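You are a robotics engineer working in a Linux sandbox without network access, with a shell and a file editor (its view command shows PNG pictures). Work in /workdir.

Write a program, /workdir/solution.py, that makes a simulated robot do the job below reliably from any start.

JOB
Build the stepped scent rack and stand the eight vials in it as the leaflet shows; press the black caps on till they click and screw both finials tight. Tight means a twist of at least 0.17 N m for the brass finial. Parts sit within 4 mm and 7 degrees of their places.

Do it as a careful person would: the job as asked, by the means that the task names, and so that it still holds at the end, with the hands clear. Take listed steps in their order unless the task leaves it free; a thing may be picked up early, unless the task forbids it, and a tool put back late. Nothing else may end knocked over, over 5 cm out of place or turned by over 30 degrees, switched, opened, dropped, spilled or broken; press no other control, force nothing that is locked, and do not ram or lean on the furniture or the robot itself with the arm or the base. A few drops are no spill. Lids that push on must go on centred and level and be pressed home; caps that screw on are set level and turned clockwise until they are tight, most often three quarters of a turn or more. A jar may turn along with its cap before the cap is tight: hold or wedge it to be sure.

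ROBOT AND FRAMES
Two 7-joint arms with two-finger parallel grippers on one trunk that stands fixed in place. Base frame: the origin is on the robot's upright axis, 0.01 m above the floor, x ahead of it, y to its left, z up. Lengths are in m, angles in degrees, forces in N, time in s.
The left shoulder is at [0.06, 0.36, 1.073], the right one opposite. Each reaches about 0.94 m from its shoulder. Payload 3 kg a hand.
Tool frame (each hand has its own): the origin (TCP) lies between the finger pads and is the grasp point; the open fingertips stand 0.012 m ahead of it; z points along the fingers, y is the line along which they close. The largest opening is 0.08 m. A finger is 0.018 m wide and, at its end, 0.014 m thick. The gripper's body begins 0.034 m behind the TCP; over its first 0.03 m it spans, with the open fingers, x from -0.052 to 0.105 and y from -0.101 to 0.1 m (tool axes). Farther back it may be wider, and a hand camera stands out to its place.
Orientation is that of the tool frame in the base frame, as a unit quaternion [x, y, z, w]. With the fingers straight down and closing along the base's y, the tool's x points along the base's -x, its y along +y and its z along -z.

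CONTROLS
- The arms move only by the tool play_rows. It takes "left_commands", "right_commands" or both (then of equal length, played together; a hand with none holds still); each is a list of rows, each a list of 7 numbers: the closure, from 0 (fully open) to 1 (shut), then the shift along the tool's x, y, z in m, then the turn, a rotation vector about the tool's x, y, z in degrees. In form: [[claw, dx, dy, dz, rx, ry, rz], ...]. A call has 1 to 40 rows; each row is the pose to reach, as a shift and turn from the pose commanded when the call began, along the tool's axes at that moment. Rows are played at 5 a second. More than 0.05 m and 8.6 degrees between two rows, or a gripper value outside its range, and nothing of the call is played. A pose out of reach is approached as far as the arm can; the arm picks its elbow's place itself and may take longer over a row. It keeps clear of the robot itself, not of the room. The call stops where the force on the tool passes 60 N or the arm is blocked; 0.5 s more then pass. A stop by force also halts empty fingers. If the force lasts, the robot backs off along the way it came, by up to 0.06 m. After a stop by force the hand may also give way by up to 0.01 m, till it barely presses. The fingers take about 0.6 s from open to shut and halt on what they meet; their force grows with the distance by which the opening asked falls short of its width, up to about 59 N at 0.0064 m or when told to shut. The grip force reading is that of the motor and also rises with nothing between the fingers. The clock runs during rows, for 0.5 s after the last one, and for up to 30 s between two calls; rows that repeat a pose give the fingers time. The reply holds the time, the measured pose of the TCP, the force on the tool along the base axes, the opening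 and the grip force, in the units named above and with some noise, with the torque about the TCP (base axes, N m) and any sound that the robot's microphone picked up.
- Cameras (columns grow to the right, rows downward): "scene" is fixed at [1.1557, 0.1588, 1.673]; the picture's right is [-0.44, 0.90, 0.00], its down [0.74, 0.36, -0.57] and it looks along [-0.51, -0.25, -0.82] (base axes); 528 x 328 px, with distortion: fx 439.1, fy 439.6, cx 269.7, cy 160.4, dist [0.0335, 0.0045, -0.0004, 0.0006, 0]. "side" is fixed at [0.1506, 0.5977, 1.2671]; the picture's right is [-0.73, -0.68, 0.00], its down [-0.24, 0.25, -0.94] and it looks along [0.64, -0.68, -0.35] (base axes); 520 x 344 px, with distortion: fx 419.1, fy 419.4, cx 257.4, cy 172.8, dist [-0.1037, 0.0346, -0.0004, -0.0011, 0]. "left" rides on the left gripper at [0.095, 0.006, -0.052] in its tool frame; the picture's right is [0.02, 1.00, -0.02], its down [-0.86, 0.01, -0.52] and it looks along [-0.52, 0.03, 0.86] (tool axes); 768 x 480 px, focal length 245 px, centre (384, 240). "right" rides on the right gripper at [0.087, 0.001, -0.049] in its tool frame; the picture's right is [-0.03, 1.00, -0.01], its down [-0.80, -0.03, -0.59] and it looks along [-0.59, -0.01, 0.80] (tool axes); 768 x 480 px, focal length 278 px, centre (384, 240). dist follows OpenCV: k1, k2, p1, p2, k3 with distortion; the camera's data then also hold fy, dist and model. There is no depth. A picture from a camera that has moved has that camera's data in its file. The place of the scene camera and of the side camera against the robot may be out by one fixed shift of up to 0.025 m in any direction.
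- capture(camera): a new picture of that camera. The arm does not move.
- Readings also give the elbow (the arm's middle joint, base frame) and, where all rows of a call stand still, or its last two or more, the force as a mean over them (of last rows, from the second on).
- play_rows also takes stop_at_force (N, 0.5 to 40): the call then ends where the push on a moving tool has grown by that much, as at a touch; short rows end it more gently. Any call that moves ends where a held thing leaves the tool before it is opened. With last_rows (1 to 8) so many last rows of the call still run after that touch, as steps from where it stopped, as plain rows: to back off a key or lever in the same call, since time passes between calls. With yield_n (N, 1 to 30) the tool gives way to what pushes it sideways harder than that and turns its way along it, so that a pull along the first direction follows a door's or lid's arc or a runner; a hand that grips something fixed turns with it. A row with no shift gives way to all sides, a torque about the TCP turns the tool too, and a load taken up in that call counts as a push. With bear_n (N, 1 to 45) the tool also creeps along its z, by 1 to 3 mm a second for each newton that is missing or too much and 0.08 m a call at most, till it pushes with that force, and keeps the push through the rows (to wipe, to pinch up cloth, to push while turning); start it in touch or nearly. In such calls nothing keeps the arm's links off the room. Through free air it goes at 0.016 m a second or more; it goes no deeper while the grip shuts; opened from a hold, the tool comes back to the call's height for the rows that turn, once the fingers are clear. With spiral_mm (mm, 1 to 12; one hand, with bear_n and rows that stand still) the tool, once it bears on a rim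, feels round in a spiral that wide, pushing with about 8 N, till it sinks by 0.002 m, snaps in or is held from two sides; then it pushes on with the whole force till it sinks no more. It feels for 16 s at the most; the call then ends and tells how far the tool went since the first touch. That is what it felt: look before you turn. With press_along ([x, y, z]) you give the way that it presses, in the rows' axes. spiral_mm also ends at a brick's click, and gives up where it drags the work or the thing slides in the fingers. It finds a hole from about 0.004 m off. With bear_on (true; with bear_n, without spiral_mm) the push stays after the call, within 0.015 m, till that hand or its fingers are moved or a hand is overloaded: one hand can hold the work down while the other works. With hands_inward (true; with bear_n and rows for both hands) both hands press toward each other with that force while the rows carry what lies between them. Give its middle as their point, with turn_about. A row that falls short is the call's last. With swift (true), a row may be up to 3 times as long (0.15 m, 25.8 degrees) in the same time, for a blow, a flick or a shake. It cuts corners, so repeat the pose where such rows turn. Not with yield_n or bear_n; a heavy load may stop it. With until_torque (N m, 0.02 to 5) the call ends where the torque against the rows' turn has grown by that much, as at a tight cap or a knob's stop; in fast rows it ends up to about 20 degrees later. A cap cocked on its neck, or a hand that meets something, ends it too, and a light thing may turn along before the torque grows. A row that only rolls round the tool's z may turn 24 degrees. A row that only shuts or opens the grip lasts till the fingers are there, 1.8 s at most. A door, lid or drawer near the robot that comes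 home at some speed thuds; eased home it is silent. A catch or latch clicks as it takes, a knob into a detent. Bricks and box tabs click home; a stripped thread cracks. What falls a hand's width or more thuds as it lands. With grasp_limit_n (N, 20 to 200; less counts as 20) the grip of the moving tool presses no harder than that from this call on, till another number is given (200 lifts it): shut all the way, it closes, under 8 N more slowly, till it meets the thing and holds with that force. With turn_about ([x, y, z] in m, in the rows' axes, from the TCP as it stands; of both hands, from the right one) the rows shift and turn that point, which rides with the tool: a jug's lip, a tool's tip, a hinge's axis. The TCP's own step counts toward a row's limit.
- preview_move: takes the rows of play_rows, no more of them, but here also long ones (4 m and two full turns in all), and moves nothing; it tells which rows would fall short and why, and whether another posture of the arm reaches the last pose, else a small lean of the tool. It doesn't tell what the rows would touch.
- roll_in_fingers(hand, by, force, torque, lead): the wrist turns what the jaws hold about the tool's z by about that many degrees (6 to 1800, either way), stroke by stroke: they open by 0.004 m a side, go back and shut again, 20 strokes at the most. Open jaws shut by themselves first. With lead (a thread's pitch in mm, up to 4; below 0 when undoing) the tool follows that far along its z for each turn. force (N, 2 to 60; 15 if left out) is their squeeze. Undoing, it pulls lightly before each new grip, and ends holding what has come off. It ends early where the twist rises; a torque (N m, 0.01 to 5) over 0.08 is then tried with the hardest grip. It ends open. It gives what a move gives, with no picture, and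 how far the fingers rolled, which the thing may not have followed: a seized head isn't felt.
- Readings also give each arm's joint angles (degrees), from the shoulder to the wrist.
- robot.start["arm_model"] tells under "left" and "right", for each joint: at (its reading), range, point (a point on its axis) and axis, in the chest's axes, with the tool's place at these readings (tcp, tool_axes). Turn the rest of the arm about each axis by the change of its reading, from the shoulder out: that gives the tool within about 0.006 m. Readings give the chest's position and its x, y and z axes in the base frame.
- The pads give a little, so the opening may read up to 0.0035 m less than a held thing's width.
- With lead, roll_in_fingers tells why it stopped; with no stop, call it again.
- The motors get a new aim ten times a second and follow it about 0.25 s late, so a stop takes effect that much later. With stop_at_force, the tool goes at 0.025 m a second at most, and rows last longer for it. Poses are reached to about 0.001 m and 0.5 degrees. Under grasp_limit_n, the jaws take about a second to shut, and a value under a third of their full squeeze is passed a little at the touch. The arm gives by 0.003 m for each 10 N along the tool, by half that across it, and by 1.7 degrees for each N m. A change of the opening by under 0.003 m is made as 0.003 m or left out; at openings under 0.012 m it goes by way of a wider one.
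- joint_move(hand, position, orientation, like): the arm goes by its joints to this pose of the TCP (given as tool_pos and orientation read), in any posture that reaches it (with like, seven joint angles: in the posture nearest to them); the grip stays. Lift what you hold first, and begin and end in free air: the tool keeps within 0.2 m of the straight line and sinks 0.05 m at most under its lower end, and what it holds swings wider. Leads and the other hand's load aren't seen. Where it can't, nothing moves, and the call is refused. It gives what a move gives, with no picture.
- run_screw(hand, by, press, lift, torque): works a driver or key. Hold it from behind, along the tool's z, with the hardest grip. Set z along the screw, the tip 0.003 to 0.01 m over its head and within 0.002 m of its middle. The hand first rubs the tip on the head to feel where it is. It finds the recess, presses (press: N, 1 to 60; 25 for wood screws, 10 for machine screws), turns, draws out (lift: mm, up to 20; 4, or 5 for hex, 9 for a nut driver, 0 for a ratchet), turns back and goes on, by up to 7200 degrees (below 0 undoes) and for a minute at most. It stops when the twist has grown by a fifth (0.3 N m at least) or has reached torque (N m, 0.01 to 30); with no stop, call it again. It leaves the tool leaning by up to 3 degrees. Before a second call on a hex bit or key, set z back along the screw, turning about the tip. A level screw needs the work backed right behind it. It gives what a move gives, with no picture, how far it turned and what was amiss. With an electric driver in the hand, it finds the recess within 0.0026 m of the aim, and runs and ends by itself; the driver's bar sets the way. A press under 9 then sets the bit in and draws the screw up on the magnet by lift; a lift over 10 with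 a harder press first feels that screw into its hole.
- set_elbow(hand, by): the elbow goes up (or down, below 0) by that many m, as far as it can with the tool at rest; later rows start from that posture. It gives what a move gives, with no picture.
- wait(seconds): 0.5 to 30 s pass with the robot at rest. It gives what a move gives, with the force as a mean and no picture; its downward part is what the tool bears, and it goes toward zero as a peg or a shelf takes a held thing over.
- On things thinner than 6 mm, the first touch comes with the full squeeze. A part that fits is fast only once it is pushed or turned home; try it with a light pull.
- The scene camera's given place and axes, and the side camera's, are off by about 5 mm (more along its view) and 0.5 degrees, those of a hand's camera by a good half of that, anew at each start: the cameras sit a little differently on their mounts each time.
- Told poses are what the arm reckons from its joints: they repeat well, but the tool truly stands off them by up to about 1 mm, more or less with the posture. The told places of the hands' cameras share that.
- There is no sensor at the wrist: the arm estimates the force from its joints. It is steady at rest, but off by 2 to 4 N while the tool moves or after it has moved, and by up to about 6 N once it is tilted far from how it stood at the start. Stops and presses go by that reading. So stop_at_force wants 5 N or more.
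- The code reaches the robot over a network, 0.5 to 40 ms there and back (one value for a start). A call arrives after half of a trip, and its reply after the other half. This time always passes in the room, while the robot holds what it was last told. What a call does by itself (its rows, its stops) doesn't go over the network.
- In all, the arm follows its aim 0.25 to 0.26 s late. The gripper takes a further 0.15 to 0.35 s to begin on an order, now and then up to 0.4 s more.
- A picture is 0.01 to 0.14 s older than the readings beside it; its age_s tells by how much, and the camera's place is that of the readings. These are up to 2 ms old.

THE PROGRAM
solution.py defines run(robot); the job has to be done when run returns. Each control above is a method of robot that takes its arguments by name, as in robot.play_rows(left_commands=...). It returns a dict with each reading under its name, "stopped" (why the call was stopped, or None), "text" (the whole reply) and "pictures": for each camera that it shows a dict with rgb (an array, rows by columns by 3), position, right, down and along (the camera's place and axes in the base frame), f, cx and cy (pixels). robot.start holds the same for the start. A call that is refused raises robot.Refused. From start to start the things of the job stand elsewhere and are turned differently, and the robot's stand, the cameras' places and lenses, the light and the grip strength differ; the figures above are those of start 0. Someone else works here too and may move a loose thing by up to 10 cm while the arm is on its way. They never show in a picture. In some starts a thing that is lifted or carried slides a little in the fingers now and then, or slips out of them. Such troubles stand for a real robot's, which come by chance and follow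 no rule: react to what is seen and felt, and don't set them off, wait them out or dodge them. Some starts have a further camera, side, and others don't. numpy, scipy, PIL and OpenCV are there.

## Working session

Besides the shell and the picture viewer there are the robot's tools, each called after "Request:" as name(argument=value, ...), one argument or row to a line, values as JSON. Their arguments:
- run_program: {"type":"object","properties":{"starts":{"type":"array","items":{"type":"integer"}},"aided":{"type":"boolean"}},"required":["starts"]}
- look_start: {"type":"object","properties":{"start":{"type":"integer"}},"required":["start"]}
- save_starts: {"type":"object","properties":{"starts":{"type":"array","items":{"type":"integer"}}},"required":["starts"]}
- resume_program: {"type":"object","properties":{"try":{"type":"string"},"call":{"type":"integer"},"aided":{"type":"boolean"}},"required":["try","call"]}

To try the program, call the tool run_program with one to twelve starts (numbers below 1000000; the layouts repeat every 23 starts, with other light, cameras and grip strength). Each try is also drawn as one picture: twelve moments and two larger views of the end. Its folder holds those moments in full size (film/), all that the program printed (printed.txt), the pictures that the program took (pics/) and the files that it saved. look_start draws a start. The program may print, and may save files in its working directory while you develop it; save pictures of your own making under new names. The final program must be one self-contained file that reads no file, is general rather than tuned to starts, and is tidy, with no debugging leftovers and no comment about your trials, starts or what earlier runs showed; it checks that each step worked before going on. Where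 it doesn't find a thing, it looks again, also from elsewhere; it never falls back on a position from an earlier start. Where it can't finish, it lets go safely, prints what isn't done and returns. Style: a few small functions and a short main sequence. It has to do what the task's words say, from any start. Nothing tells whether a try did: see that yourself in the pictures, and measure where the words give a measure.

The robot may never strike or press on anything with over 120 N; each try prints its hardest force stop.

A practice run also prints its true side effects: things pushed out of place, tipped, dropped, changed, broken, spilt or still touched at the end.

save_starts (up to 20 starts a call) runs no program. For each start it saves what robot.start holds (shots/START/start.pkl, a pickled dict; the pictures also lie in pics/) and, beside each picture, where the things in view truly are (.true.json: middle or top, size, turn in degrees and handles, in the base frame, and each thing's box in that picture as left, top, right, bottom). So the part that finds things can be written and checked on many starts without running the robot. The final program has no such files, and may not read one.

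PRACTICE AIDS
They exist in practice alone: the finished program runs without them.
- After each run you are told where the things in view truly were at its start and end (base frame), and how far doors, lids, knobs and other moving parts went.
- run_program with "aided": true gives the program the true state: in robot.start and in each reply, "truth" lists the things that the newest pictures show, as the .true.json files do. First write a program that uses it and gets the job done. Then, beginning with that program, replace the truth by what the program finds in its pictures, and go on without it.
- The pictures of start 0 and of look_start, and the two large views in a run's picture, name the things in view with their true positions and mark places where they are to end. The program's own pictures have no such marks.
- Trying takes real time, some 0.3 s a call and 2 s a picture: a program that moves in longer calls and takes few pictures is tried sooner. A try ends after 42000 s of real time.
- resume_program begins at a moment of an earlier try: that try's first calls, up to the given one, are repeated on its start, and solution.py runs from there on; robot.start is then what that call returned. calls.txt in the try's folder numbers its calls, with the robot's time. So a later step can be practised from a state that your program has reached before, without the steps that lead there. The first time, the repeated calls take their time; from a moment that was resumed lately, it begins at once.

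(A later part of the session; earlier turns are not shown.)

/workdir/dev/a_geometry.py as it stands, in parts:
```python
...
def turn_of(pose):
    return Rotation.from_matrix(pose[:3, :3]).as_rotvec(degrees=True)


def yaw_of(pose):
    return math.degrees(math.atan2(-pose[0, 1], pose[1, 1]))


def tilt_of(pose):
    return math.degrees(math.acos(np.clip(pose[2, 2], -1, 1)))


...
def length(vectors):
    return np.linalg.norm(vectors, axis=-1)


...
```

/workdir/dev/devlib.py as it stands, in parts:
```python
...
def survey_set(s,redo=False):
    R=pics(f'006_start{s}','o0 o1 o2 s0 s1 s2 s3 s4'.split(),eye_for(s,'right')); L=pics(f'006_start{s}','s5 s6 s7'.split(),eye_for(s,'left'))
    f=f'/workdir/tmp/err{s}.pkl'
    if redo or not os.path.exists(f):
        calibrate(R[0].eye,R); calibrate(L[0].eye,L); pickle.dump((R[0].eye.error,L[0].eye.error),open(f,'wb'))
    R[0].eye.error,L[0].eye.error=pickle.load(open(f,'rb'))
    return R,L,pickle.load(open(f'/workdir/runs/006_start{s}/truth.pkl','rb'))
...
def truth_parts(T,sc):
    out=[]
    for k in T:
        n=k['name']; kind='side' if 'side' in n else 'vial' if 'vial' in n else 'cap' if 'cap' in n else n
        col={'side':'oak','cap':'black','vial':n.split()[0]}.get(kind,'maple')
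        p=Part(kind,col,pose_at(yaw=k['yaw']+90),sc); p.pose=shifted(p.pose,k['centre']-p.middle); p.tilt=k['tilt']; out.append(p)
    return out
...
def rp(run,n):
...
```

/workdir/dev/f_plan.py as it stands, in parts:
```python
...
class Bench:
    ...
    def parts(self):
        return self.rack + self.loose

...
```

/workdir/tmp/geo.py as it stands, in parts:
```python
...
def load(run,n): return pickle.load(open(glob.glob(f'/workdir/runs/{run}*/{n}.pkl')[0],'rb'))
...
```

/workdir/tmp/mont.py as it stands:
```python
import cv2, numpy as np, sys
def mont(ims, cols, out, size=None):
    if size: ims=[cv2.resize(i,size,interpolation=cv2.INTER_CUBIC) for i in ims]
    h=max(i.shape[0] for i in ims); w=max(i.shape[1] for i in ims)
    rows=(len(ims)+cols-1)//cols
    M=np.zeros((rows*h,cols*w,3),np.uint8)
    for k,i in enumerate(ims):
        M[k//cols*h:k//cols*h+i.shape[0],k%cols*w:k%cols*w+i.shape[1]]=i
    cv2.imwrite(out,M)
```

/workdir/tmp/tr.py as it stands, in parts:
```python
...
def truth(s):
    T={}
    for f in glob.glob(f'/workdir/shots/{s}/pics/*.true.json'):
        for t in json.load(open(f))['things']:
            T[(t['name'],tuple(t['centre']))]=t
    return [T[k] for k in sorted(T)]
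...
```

```bash
cd /workdir && cat dev/e_arm.py dev/f_plan.py
```

```text
# ---------------------------------------------------------------- arms

OPEN = 0.08
TOUCH = 6.0  # N


class Arm:
    def __init__(self, robot, name):
        self.robot, self.name, self.sign = robot, name, 1 if name == "left" else -1
        self.shoulder = np.add(robot.start["chest position"], (0.06, 0.36 * self.sign, 0))
        self.home = tool_at(self.shoulder + (0.39, 0.12 * self.sign, 0.07))
        self.read(robot.start)
        self.aim, self.width = self.pose, min(self.opening, OPEN)
        self.eye = Eye(inverse(self.pose) @ told_pose(self.shot()))

    def read(self, reply):
        place, turn, self.opening = (reply[f"{self.name}_{key}"] for key in ("tool_pos", "orientation", "opening"))
        self.pose = rigid(Rotation.from_quat(turn).as_matrix(), place)
        return reply

    def shot(self):
        return self.robot.capture(camera=self.name)["pictures"][self.name]

    def picture(self):
        return Picture(self.shot(), self.eye, round(self.opening, 4))

    def posture(self, pose):
        """How much reach is left at a tool pose, and the angle of the last joint from the middle of its range."""
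        x, y, z = apply(inverse(pose), self.shoulder) + 0.207 * Z
        return 0.713 - math.hypot(z, math.hypot(x, y) - 0.088), wrapped(math.degrees(math.atan2(y, x)) + 45 * self.sign)

    def within_reach(self, pose):
        while self.posture(pose)[0] < 0:
            pose = shifted(pose, 2 * MM * unit((self.shoulder - pose[:3, 3]) * (1, 1, 0)))
        return pose

    def way(self, stations, step=0.04):
        """Tool poses along straight lines through the stations, rolling the way round that the wrist allows."""
        for start, end in zip((self.aim, *stations), stations):
            roll = self.posture(start)[1] - self.posture(end)[1]
            *_, z, w = Rotation.from_matrix((inverse(start) @ end)[:3, :3]).as_quat()
            roll += wrapped(2 * math.degrees(math.atan2(z, w)) - roll)
            rest = inverse(start) @ end @ pose_at(yaw=-roll)
            count = 1 + int(max(length(rest[:3, 3]) / step, length(turn_of(rest) + roll * Z) / 8))
            for share in np.arange(1, count + 1) / count:
                yield start @ twist(share * np.r_[rest[:3, 3], np.radians(turn_of(rest))]) @ pose_at(yaw=share * roll)

    def play(self, poses, **how):
        """Plays tool poses as rows, keeping track of the pose that the arm is told to hold."""
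        steps = [inverse(self.aim) @ pose for pose in poses]
        rows = [np.r_[1 - self.width / OPEN, step[:3, 3], turn_of(step)].tolist() for step in steps]
        reply = self.read(self.robot.play_rows(**{f"{self.name}_commands": rows}, **how))
        self.aim, along = poses[-1], unit(poses[-1][:3, 3] - self.aim[:3, 3])
        if reply["stopped"]:
            self.aim = shifted(self.aim, along * (along @ (self.pose - self.aim)[:3, 3]))
        error = inverse(self.aim) @ self.pose
        trust = 1.0 if length(error[:3, 3]) > 3 * MM or length(turn_of(error)) > 2 else 0.0 if how else 0.2
        self.aim = self.aim @ twist(trust * np.r_[error[:3, 3], np.radians(turn_of(error))])
        return reply

    def move(self, *stations):
        poses = [*self.way(stations), stations[-1], stations[-1]]
        for first in range(0, len(poses), 21):
            if self.play(poses[first:first + 21])["stopped"]:
                raise Trouble("the arm was stopped on its way")

    def feel(self, pose, force=TOUCH, step=2 * MM):
        """Goes slowly toward the pose, till the tool pushes with that force."""
        return self.play([*self.way([pose], max(step, length((pose - self.aim)[:3, 3]) / 39))], stop_at_force=force)

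    def grip(self, width, force=200):
        self.width = width
        self.play([self.aim], grasp_limit_n=force)


# ---------------------------------------------------------------- planning

HOVER = 0.055  # the hand looks from this far above its work
Grasp = collections.namedtuple("Grasp", "pose width opening cost")
Plan = collections.namedtuple("Plan", "cost arm grasp pick place relay", defaults=[None] * 5)


class Bench:
    """The hands, the parts as last seen, and the fixed things round them."""

    def __init__(self, arms, base):
        self.arms, self.base, self.rack, self.loose = arms, base, [base], []
        self.mat = Part("mat", "grey", base.pose, base.shape.scale)
        self.leaflet = Part("leaflet", "white", base.pose @ pose_at((0.104, -0.166, 0.036), 0, -60), 0.475)

    @property
    def parts(self):
        return self.rack + self.loose

    def ground(self, cell=3 * MM):
        """A grid of points on the mat and on the table round it."""
        points = apply(self.mat.pose, grid(np.arange(-0.2, 0.17, cell), np.arange(-0.47, 0.47, cell), [0])[:, :, 0])
        return points - Z * np.clip(self.mat.gaps(points), 0, 1)[..., None]

    def gaps(self, points, but=None):
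        """The least distance from the points to each thing."""
        return np.array([thing.gaps(points).min() for thing in (self.mat, self.leaflet, *self.parts) if thing is not but])

    def crowding(self, part, pose, grasp):
        """The cost of how near the hand comes to other things when it holds the part at that pose."""
        hand = hand_shape(grasp.opening).skin
        points = apply(pose @ grasp.pose, hand)
        fingers, body = (self.gaps(points[which], part) for which in (hand[:, 2] > -0.03, hand[:, 2] <= -0.03))
        fingers[0] += 1.5 * MM
        return (np.maximum(1 - fingers / (4 * MM), 0) ** 4).sum() * 12 + (np.maximum(1 - body / (9 * MM), 0) ** 4).sum() * 40


def holds_of(part):
    """Where the fingertips may go on a part (mm): spot, heading, width held, room to spare, most lean and cost."""
    if part.kind in WELLS:
        wells = WELLS[part.kind]
        return [((0, (a + b) / 2, 6), yaw, b - a - 25.2, 25.2 - 14 / part.shape.scale, 25, 0)
                for a, b in zip(wells, wells[1:]) for yaw in (0,)]
    if part.kind == "side":
        faces = [((x, 0, 67), yaw, 10, room, 40, abs(x - 30) / 15 + 5 / room)
                 for x in (30, 54) for yaw in (0, 180) for room in (10, 3.5)]
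        return faces + [((28.7, 0, 66), yaw, 62.6, 10, 32, 5) for yaw in (90, 270)]
    levels = {"cap": [(2.5, 16, 0)], "finial": [(3.5, 24.8, 0)], "vial": [(21, 23.8, 0), (41, 12, 1.5)]}[part.kind]
    return [((0, 0, z), 0, width, room, 90, cost + 5 / room) for z, width, cost in levels for room in (10, 5)]


def grasps_of(part):
    for spot, yaw, width, room, most, cost in holds_of(part):
        for lean in {sign * angle for angle in (0, 6, 12, 18, 25, 32, 40, 48, 60, 90) for sign in (-1, 1) if angle <= most}:
            tips = max(5 * math.cos(math.radians(lean)) + 6 * abs(math.sin(math.radians(lean))), 9 * abs(lean) / 60 * (abs(lean) < 70))
            pose = tool_at(np.multiply(spot, part.shape.size) + tips * MM * Z, yaw, lean) @ pose_at(-7 * MM * Z)
            grasp = Grasp(pose, width * part.shape.size, round((width + room) * part.shape.size, 4), cost)
            hand = hand_shape(grasp.opening).skin
            if part.gaps(apply(part.pose @ pose, hand[hand[:, 2] < -0.0335]))[abs(hand[hand[:, 2] < -0.0335, 0]) > 0.011].min() > MM:
                yield grasp


def turns_of(part):
    """The turns that leave a part as it is."""
    return [pose_at(yaw=yaw) for yaw in range(0, 360, 15 if part.kind in ROUND else 180 if part.kind in WELLS else 360)]


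def strain(arm, tool):
    """The cost of a tool pose for an arm."""
    spare, wrist = arm.posture(tool)
    spare = min(spare, arm.posture(shifted(tool, 0.03 * Z))[0])
    if spare < 0 or abs(wrist) > 156:
        return math.inf
    return ((180 - tilt_of(tool)) / 18) ** 2 + (wrist / 130) ** 4 + (yaw_of(tool) / 180) ** 2 + math.exp(-spare / 0.01)


def best_turn(bench, arm, part, pose, grasp, bound=40.0):
    """The cheapest of the equal ways to hold the part at a pose: its cost and the turn."""
    best = (math.inf, None)
    for cost, turn in sorted(((strain(arm, pose @ turn @ grasp.pose), turn) for turn in turns_of(part)), key=lambda t: t[0]):
        if cost < min(bound, best[0]):
            best = min(best, (cost + bench.crowding(part, pose @ turn, grasp), turn), key=lambda t: t[0])
    return best


def carries(bench, part, start, goals, weight):
    """For each goal, the cheapest way to take the part there in one grasp."""
    plans = [Plan(math.inf)] * len(goals)
    for grasp in sorted(grasps_of(part), key=lambda grasp: grasp.cost - tilt_of(grasp.pose) / 18):
        for arm in bench.arms:
            first, pick = best_turn(bench, arm, part, start, grasp, min(40, max(plan.cost for plan in plans)))
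            for index, goal in enumerate(goals):
                bound = (min(60, plans[index].cost) - first - grasp.cost) / weight
                second, place = best_turn(bench, arm, part, goal, grasp, bound) if bound > 0 else (math.inf, None)
                if second < bound:
                    plans[index] = Plan(first + grasp.cost + weight * second, arm, grasp, pick, goal @ place)
    return plans


def free_spots(bench, part):
    """Some poses on the mat at which the part could be set down, well apart from everything else."""
    spots = []
    for turned in [np.eye(4)] + rest_poses(part)[-1][::5] * (tilt_of(part.pose) > 60):
        for y in (-300, -200, -100, 0, 100, 200, 300):
            poses = [bench.mat.at(x, y + dy, 3) @ turned for x in range(-125, 60, 25) for dy in (-33, 0, 33)]
            rooms = [bench.gaps(apply(pose, part.shape.skin[::3]), part) for pose in poses]
            rooms = [min(gaps[1:]) * (gaps[0] > 2 * MM) - 0.01 * pose[0, 3] for gaps, pose in zip(rooms, poses)]
            if max(rooms) > 4 * MM:
                spots.append(shifted(poses[np.argmax(rooms)], -3 * MM * Z))
    return spots


def plan_carry(bench, part, goal, direct=True):
    """The best way to the goal, or to a spot from which the goal is better reached."""
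    best = carries(bench, part, part.pose, [goal], 2)[0] if direct else Plan(math.inf)
    if best.cost > 10:
        spots = free_spots(bench, part)
        for plan, spot in sorted(zip(carries(bench, part, part.pose, spots, 1), spots), key=lambda each: each[0].cost):
            if plan.cost + 6 < best.cost:
                rest = 30 if tilt_of(spot) > 60 else carries(bench, part, spot, [goal], 2)[0].cost * direct
                best = min(best, plan._replace(cost=plan.cost + 6 + rest, relay=True), key=lambda each: each.cost)
    if best.arm is None:
        raise Trouble("no hand can get at it")
    return best
```

```bash
cd /workdir && cat dev/g_job.py dev/dbg.py dev/devlib.py dev/mk.sh dev/both.sh
```

```text
# ---------------------------------------------------------------- looking

KIT = [*((kind, "maple") for kind in RAILS), *[("side", "oak")] * 2, *(("vial", colour) for colour in VIAL_TINTS),
       *[("cap", "black")] * 4, *[("finial", "brass")] * 2]
VIEWS = {"right": [((-0.10, -0.27, 0.20), 0, -10), ((-0.05, -0.17, 0.20), -70, -15), ((0.01, -0.15, 0.15), 0, 22),
                   ((-0.12, -0.06, 0.19), 0, -15), ((-0.10, 0.02, 0.20), 75, -5)],
         "left": [((-0.11, 0.17, 0.20), 0, -12), ((-0.07, 0.19, 0.21), 70, -15), ((-0.11, 0.31, 0.19), 0, -10),
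                  ((-0.05, 0.30, 0.20), -85, -10), ((-0.04, 0.20, 0.21), -160, -20)]}
SURE = 0.6  # share of an outline that lies on edges when a part is well seen


def find_base(arms):
    base, pictures = Part("base", "walnut", np.eye(4), 0.96), []
    grounds = [grid(np.arange(0.4, 1.1, 0.008), np.arange(-0.7, 0.7, 0.008), [z])[:, :, 0] for z in np.arange(0.75, 0.92, 0.02)]
    for arm in arms:
        arm.move(arm.home)
    for arm in arms:
        for x, y, z, yaw, lean in ((0.62, 0.38, 1.15, -10, -5), (0.70, 0.2, 1.17, 0, -15), (0.66, 0.02, 1.15, 10, -5)):
            arm.move(tool_at((x, y * arm.sign, z), yaw * arm.sign, lean))
            pictures.append(arm.picture())
        arm.eye.grey = np.log(12 + np.percentile([p.rgb[::8, ::8] for p in pictures[-3:]], 97, (0, 1, 2))) - 0.82
        if search(base, pictures, grounds) > 0.68:
            return base
        arm.move(arm.home)
    raise Trouble("the base is not seen")


def overview(bench, swerve=0.0):
    """Pictures of the whole mat from both hands, which also calibrate their cameras."""
    felt, pictures = apply(bench.mat.pose, grid(np.linspace(-0.13, -0.08, 8), np.linspace(-0.16, 0.32, 40), [0])[:, :, 0]), []
    for arm in bench.arms:
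        own = []
        for place, yaw, lean in VIEWS[arm.name]:
            travel(bench, arm, arm.within_reach(bench.mat.pose @ tool_at(place + swerve * 2 * MM * X, yaw + swerve, lean)))
            own.append(arm.picture())
        calibrate(arm.eye, own)
        arm.eye.grey = np.log(12 + np.median(np.concatenate([p.sample(p.project(felt))[p.frames(felt)] for p in own]), 0))
        pictures += own
    return pictures


def take_stock(bench):
    """Finds all loose parts; returns the colours that the leaflet asks for."""
    pictures = overview(bench)
    settle(bench.base, pictures, ())
    for kind, colour in KIT:
        part = Part(kind, colour, np.eye(4), bench.base.shape.scale)
        support = search(part, pictures, [bench.ground() + 7 * MM * Z * (kind in WELLS)], bench.parts)
        note("found", part, support)
        bench.loose.append(part)
    return read_leaflet(bench.leaflet, pictures[2:3])


def travel(bench, arm, pose, load=None):
    """Takes the hand to a pose by the lowest clear way, once the other hand is out of it."""
    for other in bench.arms:
        if other is not arm and length((other.aim - other.home)[:3, 3]) > 0.02:
            other.move(other.within_reach(shifted(other.aim, Z * max(0, bench.mat.pose[2, 3] + 0.22 - other.aim[2, 3]))), other.home)
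    body = bulk(arm, load)
    room = min(0.02, *(bench.gaps(apply(end, body), load).min() - 2 * MM for end in (arm.aim, pose)))
    lowest = max(arm.aim[2, 3], pose[2, 3])
    for height in (None, *np.arange(lowest, lowest + 0.21, 0.03)):
        stations = [arm.within_reach(shifted(end, Z * (height - end[2, 3]))) for end in (arm.aim, pose) if height] + [pose]
        if all(bench.gaps(apply(each, body), load).min() > room for each in arm.way(stations, 0.02)):
            break
    arm.move(*stations)


def bulk(arm, load):
    """Points on the hand and on what it holds, in the tool frame."""
    return np.concatenate([hand_shape(round(arm.opening, 3)).skin[::2]] + ([apply(load.held, load.shape.skin)] if load else []))


def look(bench, arm, pose, load=None, height=HOVER):
    """Two pictures from above a tool pose, one from each side."""
    pictures, body = [], bulk(arm, load)
    views = [shifted(pose, height * Z + aside * pose[:3, 1]) for aside in (-0.035, 0.035)]
    for view in sorted(views, key=lambda view: length((view - arm.aim)[:3, 3])):
        while bench.gaps(apply(arm.within_reach(view), body), load).min() < 0.01:
            view = shifted(view, 0.01 * Z)
        travel(bench, arm, arm.within_reach(view), load)
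        pictures.append(arm.picture())
    return pictures


def find_again(bench, part, pictures):
    """Places a part anew from close pictures; where they miss it, it is sought on the whole bench."""
    trial, others = part.moved(part.pose), [other for other in bench.parts if other is not part]
    support = settle(trial, pictures, others)
    note("settled", trial, support, part)
    if support > SURE + 0.1 and likeness(pictures, apply(trial.pose, trial.shape.skin)[None], part.colour).mean() > 0.1:
        part.pose = trial.pose
        return
    for swerve in (None, 12, -12):
        pictures = pictures if swerve is None else overview(bench, swerve)
        support = search(trial, pictures, [bench.ground() + 7 * MM * Z * (part.kind in WELLS)], others)
        note("sought", trial, support, part)
        if support > SURE:
            part.pose = trial.pose
            return
    raise Trouble("it is not seen")


# ---------------------------------------------------------------- handling

class Seat:
    """Where a part goes: down by a depth from one or two mouths, each a spot on a part of the rack."""

    def __init__(self, depth, *mouths):
        self.mouths, self.depth = mouths, depth * mouths[0][0].shape.size

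    def pose(self, bench, pictures=(), load=None):
        mouths, everything = [], bench.parts
        if pictures:
            support = fit(bench.rack, pictures, play_of((2, 2, 0.7), (0, 0, 1)), everything)
            note("rack", bench.base, support)
        for part, spot in self.mouths:
            local, others = part.moved(part.pose), [other for other in everything if other is not part]
            if pictures:
                support = fit([local], pictures, play_of((1, 1, 0.3)), others, part.at(*spot)[:3, 3], 0.075 if part is bench.base else 0.022)
                note("mouth", local, support, part)
            mouths.append(local.at(*spot)[:3, 3])
        x, y, _ = mouths[-1] - mouths[0]
        return pose_at(np.mean(mouths, 0) - self.depth * Z, math.degrees(math.atan2(-x, y)) if y else yaw_of(bench.base.pose))


HOPS = [np.zeros(3)] + [pose_at(yaw=yaw)[:3, 0] * radius * MM for radius, yaws in (
    (1.1, (0, 180, 90, 270, 45, 225, 135, 315)), (2.2, range(0, 1800, 150))) for yaw in yaws]


def lower(arm, pose, slack, hops=HOPS):
    """Lowers the tool to a pose by touch; where it is caught early, it hops aside and tries again."""
    for index, hop in enumerate(hops):
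        if index:
            arm.move(shifted(arm.aim, 2 * MM * Z), shifted(pose, hop + Z * (arm.aim[2, 3] - pose[2, 3] + 2 * MM)))
        reply = arm.feel(shifted(pose, hop), step=3 * MM)
        note("lower", index, (arm.pose - pose)[:3, 3] / MM, reply)
        if arm.pose[2, 3] - pose[2, 3] < slack:
            return
    raise Trouble("it does not go down to its place")


def approach(bench, part, goal):
    """Plans a carry and brings the hand over the part, till a close look bears the plan out."""
    for _ in range(5):
        plan, before = plan_carry(bench, part, goal), part.pose
        note("plan", plan, part)
        plan.arm.width = OPEN
        find_again(bench, part, look(bench, plan.arm, part.pose @ plan.pick @ plan.grasp.pose))
        change = inverse(before) @ part.pose
        if length(change[:3, 3]) < 5 * MM and length(turn_of(change)) < 8:
            return plan
    raise Trouble("it does not stay in one place")


def pick(bench, part, plan):
    arm, grasp, pose = plan.arm, plan.grasp, part.pose @ plan.pick
    tool = pose @ grasp.pose
    arm.width = grasp.opening
    travel(bench, arm, shifted(tool, 0.035 * Z))
    lower(arm, tool, 2.5 * MM, HOPS[:5])
    arm.grip(0, 30 if part.kind == "vial" else 200)
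    x, _, z = (inverse(arm.pose) @ tool)[:3, 3]
    part.held = pose_at((x, 0, z)) @ inverse(grasp.pose)
    note("grip", round(arm.opening / MM, 1), round(grasp.width / MM, 1))
    check_grip(arm, grasp)
    arm.move(arm.within_reach(shifted(arm.aim, 0.03 * Z)))


def check_grip(arm, grasp):
    if not -4 * MM < arm.opening - grasp.width < 1.5 * MM:
        raise Trouble("the fingers do not hold it")


def look_with_load(bench, part, plan, height):
    """Pictures of where the part is to go, which also show how it lies in the fingers."""
    pictures = look(bench, plan.arm, plan.place @ plan.grasp.pose, part, height)
    check_grip(plan.arm, plan.grasp)
    riding, views = part.moved(part.held), [copy.copy(picture) for picture in pictures]
    for view in views:
        view.told, view.tool = view.eye.mount, np.eye(4)
    support = fit([riding], views, play_of((0.5, 0.7, 0.5), (0.3, 1, 0.3)), around=np.zeros(3))
    note("held", riding, support, part.moved(part.held))
    if support < SURE:
        support = [fit([riding], views, play_of((2, 1, 3), (1, 6, 1)), around=np.zeros(3)) for _ in range(2)][-1]
        note("held again", riding, support, part.moved(part.held))
    part.held = riding.pose
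    for picture in pictures:
        picture.load = part.moved(picture.tool @ part.held)
    return pictures


def carry(bench, part, seat):
    """Takes the part to its seat, or nearer to it; returns whether it is in its seat."""
    goal = seat.pose(bench)
    plan = approach(bench, part, goal)
    arm, depth = plan.arm, 0 if plan.relay else seat.depth
    pick(bench, part, plan)
    pictures = look_with_load(bench, part, plan, depth + 0.03)
    place = plan.place if plan.relay else seat.pose(bench, pictures) @ inverse(goal) @ plan.place
    tool = place @ inverse(part.held)
    travel(bench, arm, shifted(tool, (depth + 0.02) * Z), part)
    arm.move(shifted(tool, (depth + 4 * MM) * Z))
    lower(arm, shifted(tool, -3 * MM * Z), (7 if part.kind not in FASTEN else 9.5) * MM)
    if part.kind in FASTEN and not plan.relay:
        FASTEN[part.kind](arm, part, plan.grasp, tool)
    part.pose = arm.pose @ part.held
    arm.grip(plan.grasp.opening)
    arm.move(arm.within_reach(shifted(arm.aim, 0.035 * Z)))
    if plan.relay:
        return False
    arm.width = OPEN
    pictures = look(bench, arm, tool)
    goal = seat.pose(bench, pictures)
    support = settle(part, pictures, bench.parts)
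    note("placed", part, support, part.moved(goal))
    return True


def press_cap(arm, part, grasp, tool):
    for force in (10, 15, 20, 30, 40):
        reply = arm.feel(shifted(arm.aim, -0.035 * Z), force)
        note("press", force, (arm.pose - tool)[:3, 3] / MM, reply)


def screw_finial(arm, part, grasp, tool):
    stop_here(arm, part, grasp, tool)


FASTEN = {"cap": press_cap, "finial": screw_finial}


def mount(bench, kind, seat, colour=None):
    goal = seat.pose(bench)
    choice = [part for part in bench.loose if part.kind == kind and colour in (None, part.colour)]
    part = min(choice, key=lambda part: carries(bench, part, part.pose, [goal], 2)[0].cost)
    note("==", part.name)
    while not carry(bench, part, seat):
        pass
    bench.loose.remove(part)
    bench.rack.append(part)
    return part


def run(robot):
    arms = [Arm(robot, "right"), Arm(robot, "left")]
    bench = Bench(arms, find_base(arms))
    watch(bench)
    colours = take_stock(bench)
    sides = [mount(bench, "side", Seat(BASE_TOP - SLOT_FLOOR, (bench.base, (0, y, BASE_TOP)))) for y in (-SPAN, SPAN)]
    pins = [[(side, (x, 0, top + PIN)) for side in sides] for x, top in STEPS]
    rails = [mount(bench, RAILS[step], Seat(PIN, *pins[step])) for step in (0, 1)]
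    for pin in pins[0] + pins[1]:
        mount(bench, "cap", Seat(PIN - RAIL_TOP, pin))
    rails.append(mount(bench, RAILS[2], Seat(PIN, *pins[2])))
    for pin in pins[2]:
        mount(bench, "finial", Seat(PIN - RAIL_TOP, pin))
    wells = [(rail, (0, y, RAIL_TOP)) for rail in rails for y in WELLS[rail.kind]]
    for well, colour in sorted(zip(wells, colours), key=lambda each: -rails.index(each[0][0])):
        mount(bench, "vial", Seat(RAIL_TOP - WELL_FLOOR, well), colour)


# ======== development hooks
import pickle, time
np.set_printoptions(precision=1,suppress=True,linewidth=170)
_S={'n':0,'calls':0}
def watch(b): _S['bench']=b
def extra(rep):
    known=('time:','left_','right_','chest','left j','right j')
    t=' | '.join(l for l in rep['text'].split('\n') if not l.startswith(known))
    import re
    return re.sub(r'stopped in row (\d+) \(\w+ hand\): the force on the tool changed by as much as was asked.*?got','touch',t)[:300]
def note(tag,*a):
    if a and isinstance(a[0],Part):
        p=a[0]; s='%s %.2f'%(p.name,a[1])
        if len(a)>2: s+=' d%s r%s'%((p.middle-a[2].middle)/MM,turn_of(inverse(a[2].pose)@p.pose))
        else: s+=' %s yaw %.1f tilt %.0f'%(p.middle/MM,yaw_of(p.pose),tilt_of(p.pose))
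    elif a and isinstance(a[0],Plan):
        pl,part=a; u=part.pose@pl.pick@pl.grasp.pose; v=pl.place@pl.grasp.pose
        s='%s%s %.0f[w%.0f/%.0f %.0f/%.0f>%.0f/%.0f]'%(pl.arm.name,' RELAY' if pl.relay else '',pl.cost,pl.grasp.width*1000,pl.grasp.opening*1000,yaw_of(u),180-tilt_of(u),yaw_of(v),180-tilt_of(v))
    else: s=' '.join(extra(x) if isinstance(x,dict) else str(x) for x in a)
    print('%d/%d'%(_S['calls'],_S['n']),tag,s,flush=True)
_picture=Arm.picture
def _pic(self):
    p=_picture(self); _S['n']+=1; b=_S.get('bench')
    d=dict(png=cv2.imencode('.png',p.rgb)[1],f=p.focal,centre=p.centre,told=p.told,open=self.opening,arm=self.name,eye=(self.eye.mount,self.eye.error,self.eye.grey),call=_S['calls'])
    if b: d.update(parts=[(q.kind,q.colour,q.pose,q.shape.scale) for q in b.parts],rack=len(b.rack),held=[getattr(q,'held',None) for q in b.parts],mat=b.mat.pose)
    pickle.dump(d,open('p%03d.pkl'%_S['n'],'wb'))
    return p
Arm.picture=_pic
class Done(Exception): pass
def stop_here(arm,part,grasp,tool):
    b=_S['bench']
    pickle.dump(dict(aim=arm.aim,held=part.held,grasp=tuple(grasp),tool=tool,parts=[(q.kind,q.colour,q.pose,q.shape.scale) for q in b.parts]),open('stop.pkl','wb')); raise Done
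class Count:
    def __init__(s,r): s.r=r; s.start=r.start; s.Refused=r.Refused
    def __getattr__(s,n):
        def f(**k):
            _S['calls']+=1
            return getattr(s.r,n)(**k)
        return f
_run=run
def run(robot):
    try: _run(Count(robot))
    except Done: pass
    print(' '*3000+'end')
import glob,pickle,sys,json,os,time
sys.path.insert(0,'/workdir/tmp')
from mont import mont
for f in sorted(glob.glob('/workdir/dev/[a-z]_*.py')): exec(compile(open(f).read(),f,'exec'))
np.set_printoptions(precision=4,suppress=True,linewidth=170)
STARTS=[1,3,4,5,7,8,9,11,14,16,19,21]
def eye_for(s,h):
    st=pickle.load(open(f'/workdir/shots/{s}/start.pkl','rb'))
    T=rigid(Rotation.from_quat(st[h+'_orientation']).as_matrix(),st[h+'_tool_pos'])
    return Eye(inverse(T)@told_pose(st['pictures'][h]))
def pics(d,names,eye):
    out=[]
    for n in names:
        p=pickle.load(open(f'/workdir/runs/{d}/{n}.pkl','rb')); out.append(Picture(p,eye,p['open']))
    return out
def survey_set(s,redo=False):
    R=pics(f'006_start{s}','o0 o1 o2 s0 s1 s2 s3 s4'.split(),eye_for(s,'right')); L=pics(f'006_start{s}','s5 s6 s7'.split(),eye_for(s,'left'))
    f=f'/workdir/tmp/err{s}.pkl'
    if redo or not os.path.exists(f):
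        calibrate(R[0].eye,R); calibrate(L[0].eye,L); pickle.dump((R[0].eye.error,L[0].eye.error),open(f,'wb'))
    R[0].eye.error,L[0].eye.error=pickle.load(open(f,'rb'))
    return R,L,pickle.load(open(f'/workdir/runs/006_start{s}/truth.pkl','rb'))
def draw(pic,parts,zoom=1,around=None,size=(640,400),hand=False):
    c=pic.centre if around is None else pic.project(np.array(around))
    A=np.array([[-zoom,0,size[0]/2+zoom*c[0]],[0,-zoom,size[1]/2+zoom*c[1]]],float)
    im=cv2.warpAffine(pic.rgb[...,::-1].copy(),A,size,flags=cv2.INTER_CUBIC)
    P=[apply(pic.tool,pic.hand.creases[:,0])] if hand else []
    for part in parts:
        p=apply(part.pose,part.shape.outline(apply(inverse(part.pose),pic.pose[:3,3]))[0]); P.append(p[pic.shows(p,[o for o in parts if o is not part])])
    for p in P:
        for u in pic.project(p)@A[:,:2].T+A[:,2]:
            if abs(u).max()<5000: cv2.circle(im,tuple(int(round(k*8)) for k in u),6 if zoom>1.5 else 3,(0,255,0),-1,cv2.LINE_AA,3)
    return im
def white(P):
    P[0].eye.grey=np.log(np.percentile([p.rgb[::8,::8] for p in P[:3]],97,axis=(0,1,2))+12)-(0.78,0.83,0.84)
def truth_parts(T,sc):
    out=[]
    for k in T:
        n=k['name']; kind='side' if 'side' in n else 'vial' if 'vial' in n else 'cap' if 'cap' in n else n
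        col={'side':'oak','cap':'black','vial':n.split()[0]}.get(kind,'maple')
        p=Part(kind,col,pose_at(yaw=k['yaw']+90),sc); p.pose=shifted(p.pose,k['centre']-p.middle); p.tilt=k['tilt']; out.append(p)
    return out
def load_parts(s): return [Part(*a) for a in pickle.load(open(f'/workdir/tmp/parts{s}.pkl','rb'))]
def setup(s):
    R,L,T=survey_set(s); P=R[3:]+L
    base=Part('base','walnut',*pickle.load(open(f'/workdir/tmp/base{s}.pkl','rb'))); sc=base.shape.scale
    pts=apply(base.pose,grid(np.linspace(-140,-80,8),np.linspace(-170,340,40),[0])[:,:,0]*sc*MM)
    for Q in (R,L):
        Q[0].eye.grey=np.log(12+np.median(np.concatenate([p.sample(p.project(pts))[p.frames(pts)] for p in Q]),0))
    mat=Part('mat','grey',base.at(-38.5),sc)
    g=apply(mat.pose,grid(np.arange(-.19,.17,.003),np.arange(-.44,.44,.003),[0])[:,:,0])
    g[...,2]-=0.008*(mat.gaps(g)>0.007)
    return R,L,T,P,base,sc,mat,g
def rp(run,n):
    d=pickle.load(open(glob.glob(f'/workdir/runs/{run}*/p{n:03d}.pkl')[0] if '_' not in str(run) else f'/workdir/runs/{run}/p{n:03d}.pkl','rb'))
    e=Eye(d['eye'][0]); e.error,e.grey=d['eye'][1:]; T=d['told']
    p=Picture(dict(rgb=cv2.imdecode(d['png'],1),f=d['f'],cx=d['centre'][0]+.5,cy=d['centre'][1]+.5,right=T[:3,0],down=T[:3,1],along=T[:3,2],position=T[:3,3]),e,round(d['open'],4))
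    p.d=d
    if 'parts' in d:
        p.parts=[Part(*a) for a in d['parts']]; p.rack=p.parts[:d['rack']]
        for q,h in zip(p.parts,d['held']): q.held=h
    return p
cd /workdir; cat dev/[a-z]_*.py dev/dbg.py > solution.py; python -m pyflakes solution.py 2>/dev/null | head; python -c "import ast;ast.parse(open('/workdir/solution.py').read())"
export OMP_NUM_THREADS=1 OPENBLAS_NUM_THREADS=1; cd /workdir; (python dev/$1.py ${2:-1 3 4 5 7 8} > tmp/o1.txt 2>&1 &  python dev/$1.py ${3:-9 11 14 16 19 21} > tmp/o2.txt 2>&1; wait); cat tmp/o1.txt tmp/o2.txt
```

View /workdir/start0/pics/000_scene.png

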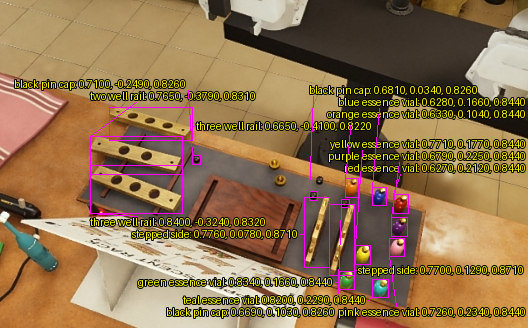

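```bash
cd /workdir && head -c 9000 runs/011_start19/printed.txt | cut -c1-150; ls runs | tail -30 | tr '\n' ' '
```

```text
31/13 found maple three well rail 0.81 [ 647.8 -595.   851.6] yaw -0.3 tilt 1
31/13 found maple three well rail 0.81 [ 798.8 -580.6  851.6] yaw -15.2 tilt 0
31/13 found maple two well rail 0.81 [ 736.  -575.4  851.6] yaw -14.1 tilt 1
31/13 found oak side 0.71 [ 814.7 -141.5  887. ] yaw 172.6 tilt 1
31/13 found oak side 0.70 [ 796.4 -203.8  887.4] yaw 174.1 tilt 1
31/13 found red vial 0.76 [ 681.2 -103.1  862.4] yaw -0.0 tilt 0
31/13 found orange vial 0.73 [868.9 -68.3 862.6] yaw 0.0 tilt 0
31/13 found yellow vial 0.83 [819.  -75.1 863.4] yaw -0.0 tilt 0
31/13 found green vial 0.76 [ 841.7 -101.   863.5] yaw -0.0 tilt 0
31/13 found teal vial 0.80 [761.6 -37.  862.8] yaw 0.0 tilt 0
31/13 found blue vial 0.79 [696.4 -12.  862.4] yaw 0.0 tilt 0
31/13 found purple vial 0.75 [737.4 -90.3 862.6] yaw -0.0 tilt 0
31/13 found pink vial 0.78 [ 708.2 -144.   862.3] yaw 0.0 tilt 0
31/13 found black cap 0.85 [ 652.3 -254.8  845.2] yaw -0.0 tilt 0
31/13 found black cap 0.84 [ 691.8 -181.5  844.9] yaw 0.0 tilt 0
31/13 found black cap 0.83 [ 708.1 -234.4  845.2] yaw 0.0 tilt 0
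31/13 found black cap 0.79 [ 646.9 -169.   837.2] yaw 0.0 tilt 0
31/13 found brass finial 0.73 [ 595.2 -602.8  843.6] yaw 0.0 tilt 0
31/13 found brass finial 0.70 [ 614.3 -470.8  843.1] yaw -0.0 tilt 0
31/13 == oak side
31/13 plan right 2[w9/19 173/1>-6/0]
38/15 settled oak side 0.73 d[-0.1  0.5  0. ] r[-0.4  0.4  0.1]
40/15 lower 0 [ 0.2 -0.2  0.5] 
41/15 grip 8.4 9.3
47/17 held oak side 0.70 d[-0.  -0.  -0.2] r[-0.1 -0.9  0.2]
47/17 rack walnut base 0.80 [ 786.  -352.3  845.4] yaw -5.8 tilt 0
47/17 mouth walnut base 0.79 d[ 0.2 -0.1 -0.4] r[0. 0. 0.]
50/17 lower 0 [-0.2  0.  14.7] touch
52/17 lower 1 [ 1.2  0.3 16. ] touch
54/17 lower 2 [-1.4  0.4  5. ] touch
60/19 rack walnut base 0.83 [ 787.4 -352.3  845.2] yaw -5.7 tilt 0
60/19 mouth walnut base 0.77 d[-0.3  0.   0.5] r[0. 0. 0.]
60/19 placed oak side 0.75 d[-2.8  0.   0.4] r[ 0.1  0.3 -0.3]
60/19 == oak side
60/19 plan right 2[w9/19 174/1>-6/0]
65/21 settled oak side 0.71 d[-0.2  0.4 -0.6] r[0.6 0.4 0.1]
67/21 lower 0 [ 0.   0.1 -0.2] 
68/21 grip 8.4 9.3
74/23 held oak side 0.76 d[-0.1  0.   0.2] r[ 0.1 -1.   0.2]
74/23 rack walnut base 0.71 [ 787.3 -352.1  845.1] yaw -5.7 tilt 0
74/23 mouth walnut base 0.78 d[-0.6  0.1  0.2] r[0. 0. 0.]
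77/23 lower 0 [-0.5  0.8 13.2] touch
79/23 lower 1 [ 1.1 -0.2 15.2] touch
81/23 lower 2 [-1.1  0.1  4. ] touch
87/25 rack walnut base 0.73 [ 787.8 -352.5  845. ] yaw -6.0 tilt 0
87/25 mouth walnut base 0.78 d[-0.5  0.   0.3] r[0. 0. 0.]
87/25 placed oak side 0.74 d[-2.3  0.2  0.6] r[-0.1  0.4  0.1]
87/25 == maple three well rail
87/25 plan right 0[w21/31 -0/1>-6/0]
91/27 settled maple three well rail 0.93 d[ 0.5 -0.1 -1.6] r[-0.1 -0.9  0.1]
93/27 lower 0 [-0.3  0.4 -0.4] 
94/27 grip 20.0 21.2
99/29 held maple three well rail 0.87 d[-0.2  0.  -0.1] r[-0.1  0.3  0.2]
99/29 rack walnut base 0.61 [ 785.  -351.7  844.9] yaw -5.7 tilt 0
99/29 mouth oak side 0.69 d[ 2.3  0.1 -0. ] r[0. 0. 0.]
99/29 mouth oak side 0.64 d[ 2.8 -0.9  0. ] r[0. 0. 0.]
102/29 lower 0 [ 0.3 -0.4  3.4] touch
108/31 rack walnut base 0.58 [ 784.9 -351.8  845.2] yaw -5.7 tilt 0
108/31 mouth oak side 0.72 d[ 2.4 -0.3  0. ] r[-0.  0.  0.]
108/31 mouth oak side 0.65 d[ 2.9 -0.8 -0.1] r[0. 0. 0.]
108/31 placed maple three well rail 0.95 d[-0.5  0.1  0.2] r[-0.1 -0.2 -0.2]
108/31 == maple three well rail
108/31 plan right 0[w21/31 -15/0>-6/0]
112/33 settled maple three well rail 0.90 d[ 0.8 -0.3 -1.2] r[-0.5 -0.1 -0.3]
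114/33 lower 0 [ 0.1  0.4 -0.4] 
115/33 grip 20.0 21.2
120/35 held maple three well rail 0.84 d[0.2 0.  0.2] r[-0.1 -0.  -0.1]
120/35 rack walnut base 0.69 [ 784.7 -352.   845.3] yaw -5.8 tilt 0
120/35 mouth oak side 0.73 d[1.8 0.3 0.1] r[0. 0. 0.]
120/35 mouth oak side 0.69 d[ 2.8 -0.7 -0. ] r[-0.  0.  0.]
123/35 lower 0 [ 0.3 -0.1  3.3] touch
129/37 rack walnut base 0.70 [ 785.  -351.7  845.3] yaw -5.7 tilt 0
129/37 mouth oak side 0.71 d[2.1 0.2 0.3] r[0. 0. 0.]
129/37 mouth oak side 0.00 d[ 2.8 -1.   0.2] r[0. 0. 0.]
129/37 placed maple three well rail 0.94 d[ 0.1 -0.5  0. ] r[-0.1 -0.2 -0. ]
129/37 == black cap
129/37 plan right 2[w15/24 15/0>-6/0]
133/39 settled black cap 0.85 d[ 0.2  1.1 -1.2] r[0. 0. 0.]
135/39 lower 0 [ 0.1  0.2 -0.1] 
136/39 grip 13.6 14.9
141/41 held black cap 0.87 d[ 0.8 -0.  -0.7] r[ 0.1  0.5 -0. ]
141/41 rack walnut base 0.78 [ 785.1 -351.8  845.1] yaw -5.7 tilt 0
141/41 mouth oak side 0.56 d[ 2.7 -0.5 -0.1] r[-0. -0.  0.]
144/41 lower 0 [ 0.4 -0.2 12.3] touch
146/41 lower 1 [ 1.1 -0.4 12.1] touch
148/41 lower 2 [-0.7  0.4  5.1] touch
149/41 press 10 [-0.5  0.4  2.1] touch
150/41 press 15 [-0.8  0.4  0.8] heard: snap | touch
151/41 press 20 [-0.4  0.3  0.7] touch
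152/41 press 30 [-0.9 -0.2 -1.3] touch
153/41 press 40 [ 0.9 -0.5 -1.4] touch
159/43 rack walnut base 0.70 [ 786.1 -351.5  845.1] yaw -5.5 tilt 0
159/43 mouth oak side 0.00 d[0. 0. 0.] r[0. 0. 0.]
159/43 placed black cap 0.87 d[ 2.4 -1.   0.3] r[ 0.   0.  -0.1]
159/43 == black cap
159/43 plan right 2[w15/24 75/0>10/0]
163/45 settled black cap 0.91 d[ 0.4  1.6 -1.3] r[0. 0. 0.]
165/45 lower 0 [ 1.3 -0.1 -0.1] 
166/45 grip 14.0 14.9
171/47 held black cap 0.86 d[ 0.5  0.1 -1.2] r[-0.   1.2  0. ]
171/47 rack walnut base 0.72 [ 786.3 -351.   845.3] yaw -5.5 tilt 0
171/47 mouth oak side 0.62 d[ 2.4 -1.3 -0. ] r[0. 0. 0.]
174/47 lower 0 [ 0.4  0.4 10.9] touch
176/47 lower 1 [ 1.2  0.6 11.6] touch
178/47 lower 2 [-0.2  0.1  4.8] touch
179/47 press 10 [-0.6  0.2  0.4] heard: snap | touch
180/47 press 15 [-0.4  0.2  0.4] touch
181/47 press 20 [-0.4  0.1  0.3] touch
182/47 press 30 [ 0.1  0.2 -0.4] touch
183/47 press 40 [ 0.6  0.3 -0.5] touch
189/49 rack walnut base 0.66 [ 787.  -351.8  845.3] yaw -5.6 tilt 0
189/49 mouth oak side 0.00 d[0. 0. 0.] r[0. 0. 0.]
189/49 placed black cap 0.87 d[ 2.4 -0.7  0.2] r[ 0.  0. 15.]
189/49 == black cap
189/49 plan right 3[w15/24 -30/0>-6/0]
193/51 settled black cap 0.91 d[ 0.4  0.8 -0.6] r[ 0.  0. -0.]
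195/51 lower 0 [ 0.5 -0.2 -0.3] 
196/51 grip 13.6 14.9
201/53 held black cap 0.92 d[ 0.8  0.  -0.1] r[ 0.   0.9 -0. ]
201/53 rack walnut base 0.61 [ 787.  -351.8  844.5] yaw -5.5 tilt 0
201/53 mouth oak side 0.71 d[ 2.8 -0.9 -0.3] r[0. 0. 0.]
204/53 lower 0 [ 0.2  0.6 13.1] touch
206/53 lower 1 [ 1.   0.1 13.2] touch
208/53 lower 2 [-1.2  0.2  6.1] touch
209/53 press 10 [-1.2  0.2  3.1] touch
210/53 press 15 [-1.1 -0.2  1.9] heard: snap | touch
211/53 press 20 [-1.  -0.2  1.7] touch
212/53 press 30 [-0.1 -0.1 -0.4] touch
213/53 press 40 [ 0.6 -0.4 -0.3] heard: pop | touch
219/55 rack walnut base 0.68 [ 787.7 -352.1  844.7] yaw -5.3 tilt 0
219/55 mouth oak side 0.00 d[0. 0. 0.] r[0. 0. 0.]
219/55 placed black cap 0.89 d[ 2.6 -1.1 -0.2] r[ 0.   0.  -0.3]
219/55 == black cap
219/55 plan right 2[w15/24 0/6>-5/6]
223/57 settled black cap 0.83 d[ 0.3  1.1 -0.6] r[ 0.  0. -0.]
225/57 lower 0 [ 0.7 -0.3  4.4] touch
227/57 lower 1 [2.3 0.1 4.4] touch
229/57 lower 2 [-0.5 -0.6  4.3] touch
231/57 lower 3 [0.2 0.7 4.1] touch
233/57 lower 4 [ 0.2 -1.1  4.2] touch
Traceback (most recent call last):
  File "solution.py", line 1093, in run
    try: _run(Count(robot))
         ~~~~^^^^^^^^^^^^^^
  File "solution.py", line 1043, in run
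    mount(bench, "cap", Seat(PIN - RAIL_TOP, pin))
    ~~~~~^^^^^^^^^^^^^^^^^^^^^^^^^^^^^^^^^^^^^^^^^
  File "solution.py", line 1027, in mount
    while not carry(bench, part, seat):
              ~~~~~^^^^^^^^^^^^^^^^^^^
  File "solution.py", line 987, in carry
    pick(bench, part, plan)
    ~~~~^^^^^^^^^^^^^^^^^^^
  File "solution.py", line 950, in pick
    lower(arm, tool, 2.5 * MM, HOPS[:5])
    ~~~~~^^^^^^^^^^^^^^^^^^^^^^^^^^^^^^^
  File "solution.py", line 929, in lower
    raise Trouble("it does not go down to its place")
<run_path>.Trouble: it does not go down to its place
003_start0 004_start0 005_start0 006_start1 006_start11 006_start14 006_start16 006_start19 006_start21 006_start3 006_start4 006_start5 006_start7 006_start8 006_start9 007_start19 008_start19 009_start19 010_start19 011_start19 
```

```bash
cd /workdir && cat > dev/t19.py <<'E'
from devlib import *
np.set_printoptions(precision=2)
T=pickle.load(open('/workdir/runs/006_start19/truth.pkl','rb'))
p=rp('011_start19',14)
tp=truth_parts(T,p.parts[0].shape.scale)
print('scale',p.parts[0].shape.scale, p.parts[0].middle*1000)
for t in tp:
    q=min((q for q in p.parts if q.kind==t.kind),key=lambda q:length(q.middle-t.middle))
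    print(t.name,t.middle*1000,(q.middle-t.middle)*1000)
for k in T[:6]: print(k)
e=p.eye; print(e.error[:3,3]*1000,turn_of(e.error))
R,L,_=survey_set(19); print(R[0].eye.error[:3,3]*1000,turn_of(R[0].eye.error))
for n in range(1,58):
    p=rp('011_start19',n); print(n,p.d['arm'],p.tool[:3,3]*1000,round(yaw_of(p.tool)),round(180-tilt_of(p.tool)),round(p.d['open']*1000,1),end=' | ' if n%2 else '\n')
E
cd dev && python t19.py
```

```text
scale 0.92992268838233 [ 783.97 -352.48  847.  ]
oak side [ 796. -203.  887.] [ 0.43 -0.78  0.4 ]
oak side [ 814. -140.  887.] [ 0.74 -1.47 -0.05]
maple three well rail [ 799. -580.  850.] [-0.17 -0.55  1.56]
red vial [ 681. -102.  861.] [ 0.15 -1.08  1.41]
purple vial [737. -89. 861.] [ 0.43 -1.32  1.55]
teal vial [761. -36. 861.] [ 0.63 -1.04  1.78]
maple three well rail [ 648. -595.  850.] [-0.23 -0.04  1.64]
yellow vial [819. -74. 861.] [-0.04 -1.07  2.42]
pink vial [ 708. -143.  861.] [ 0.16 -0.96  1.26]
blue vial [696. -11. 861.] [ 0.37 -1.05  1.37]
maple two well rail [ 736. -575.  850.] [ 0.03 -0.39  1.56]
orange vial [869. -67. 861.] [-0.12 -1.28  1.6 ]
green vial [ 842. -100.  861.] [-0.28 -0.97  2.51]
black cap [ 646. -168.  836.] [ 0.92 -0.97  1.17]
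black cap [ 652. -254.  844.] [ 0.25 -0.84  1.23]
black cap [ 691. -180.  844.] [ 0.79 -1.45  0.86]
{'name': 'stepped side', 'centre': [0.796, -0.203, 0.887], 'size': [0.009, 0.112, 0.1], 'yaw': 84.0, 'tilt': 0, 'foot_top_z': [0.837, 0.937]}
{'name': 'stepped side', 'centre': [0.814, -0.14, 0.887], 'size': [0.009, 0.112, 0.1], 'yaw': 83.0, 'tilt': 0, 'foot_top_z': [0.837, 0.937]}
{'name': 'three well rail', 'centre': [0.799, -0.58, 0.85], 'size': [0.196, 0.034, 0.013], 'yaw': 74.0, 'tilt': 0, 'foot_top_z': [0.843, 0.856]}
{'name': 'red essence vial', 'centre': [0.681, -0.102, 0.861], 'size': [0.022, 0.022, 0.048], 'yaw': -66.0, 'tilt': 0, 'foot_top_z': [0.837, 0.885]}
{'name': 'purple essence vial', 'centre': [0.737, -0.089, 0.861], 'size': [0.022, 0.022, 0.048], 'yaw': -59.0, 'tilt': 0, 'foot_top_z': [0.837, 0.885]}
{'name': 'teal essence vial', 'centre': [0.761, -0.036, 0.861], 'size': [0.022, 0.022, 0.048], 'yaw': 48.0, 'tilt': 0, 'foot_top_z': [0.837, 0.885]}
[ 0.5   0.1  -2.45] [-0.19 -0.23  0.46]
[ 0.22 -0.06 -2.42] [-0.19 -0.14  0.4 ]
1 right [ 620.17 -379.58 1150.25] 10 5 80.0 | 2 right [ 700.2  -199.62 1170.26] 0 15 80.0
3 right [ 659.41  -20.4  1150.2 ] -10 5 80.0 | 4 right [ 660.9  -611.67 1033.44] -5 10 80.0
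5 right [ 718.93 -515.89 1033.85] -75 15 80.0 | 6 right [ 781.02 -502.17  983.23] -5 22 80.0
7 right [ 659.66 -400.49 1023.53] -5 15 80.0 | 8 right [ 687.33 -322.61 1033.58] 70 5 80.0
9 left [ 626.2  -117.44 1034.46] -5 12 80.0 | 10 left [ 687.   -120.39 1044.02] 65 15 80.0
11 left [ 697.8   -29.16 1024.82] -5 10 80.0 | 12 left [ 718.21  -22.86 1034.42] -90 10 80.0
13 left [ 729.1  -124.33 1043.64] -166 20 80.0 | 14 right [ 783.29 -172.78  967.28] 173 1 80.0
15 right [ 792.12 -102.95  966.33] 173 1 80.0 | 16 right [ 806.76 -403.92  959.02] -6 0 8.4
17 right [ 799.86 -474.    958.82] -6 0 8.4 | 18 right [ 801.83 -473.79  969.9 ] -6 1 80.0
19 right [ 809.24 -403.85  971.01] -6 1 80.0 | 20 right [ 765.35 -235.89  966.56] 174 0 80.0
21 right [ 771.92 -166.15  967.19] 174 0 80.0 | 22 right [ 827.18 -237.12  957.28] -6 0 8.4
23 right [ 820.28 -306.84  956.43] -6 0 8.4 | 24 right [ 819.36 -306.88  970.12] -6 1 79.6
25 right [ 826.86 -236.93  970.53] -6 1 79.6 | 26 right [ 647.61 -582.72  916.53] 0 1 79.6
27 right [ 646.98 -652.32  917.49] 0 1 79.6 | 28 right [ 741.6  -405.49  937.6 ] -6 0 20.0
29 right [ 749.2  -335.56  937.1 ] -6 0 20.0 | 30 right [ 748.27 -335.44  940.28] -6 0 79.6
31 right [ 740.84 -405.7   940.35] -6 0 79.6 | 32 right [ 814.14 -525.58  918.04] -15 1 79.6
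33 right [ 795.97 -592.87  917.58] -15 1 79.6 | 34 right [ 781.15 -364.04  962.93] -6 0 20.0
35 right [ 788.24 -294.35  963.12] -6 0 20.0 | 36 right [ 783.12 -364.86  966.52] -6 0 80.0
37 right [ 790.65 -295.29  966.61] -6 0 80.0 | 38 right [ 661.41 -288.47  907.29] 15 0 80.0
39 right [ 644.05 -220.88  906.64] 15 0 80.0 | 40 right [ 739.98 -396.27  934.26] -6 0 13.6
41 right [ 733.49 -466.16  934.08] -6 0 13.6 | 42 right [ 738.11 -467.32  948.91] -6 1 80.0
43 right [ 744.74 -397.54  949.01] -6 1 80.0 | 44 right [ 726.54 -191.26  905.78] 75 0 80.0
45 right [ 658.48 -172.64  906.23] 75 1 80.0 | 46 right [ 748.79 -230.29  933.72] 10 0 14.0
47 right [ 760.29 -299.12  933.79] 9 0 14.0 | 48 right [ 752.91 -231.28  948.64] 9 1 79.6
49 right [ 763.62 -299.84  949.06] 9 1 79.6 | 50 right [ 691.04 -264.42  907.28] -30 0 79.6
51 right [ 725.64 -203.89  906.36] -30 0 79.6 | 52 right [ 778.82 -400.51  959.78] -6 0 13.6
53 right [ 772.38 -470.25  959.83] -6 0 13.6 | 54 right [ 777.47 -471.45  974.39] -6 2 79.6
55 right [ 784.22 -401.54  974.37] -6 1 79.6 | 56 right [ 648.2  -204.22  898.14] 0 6 79.6
57 right [ 647.79 -134.26  898.63] 0 6 79.6 | 
```

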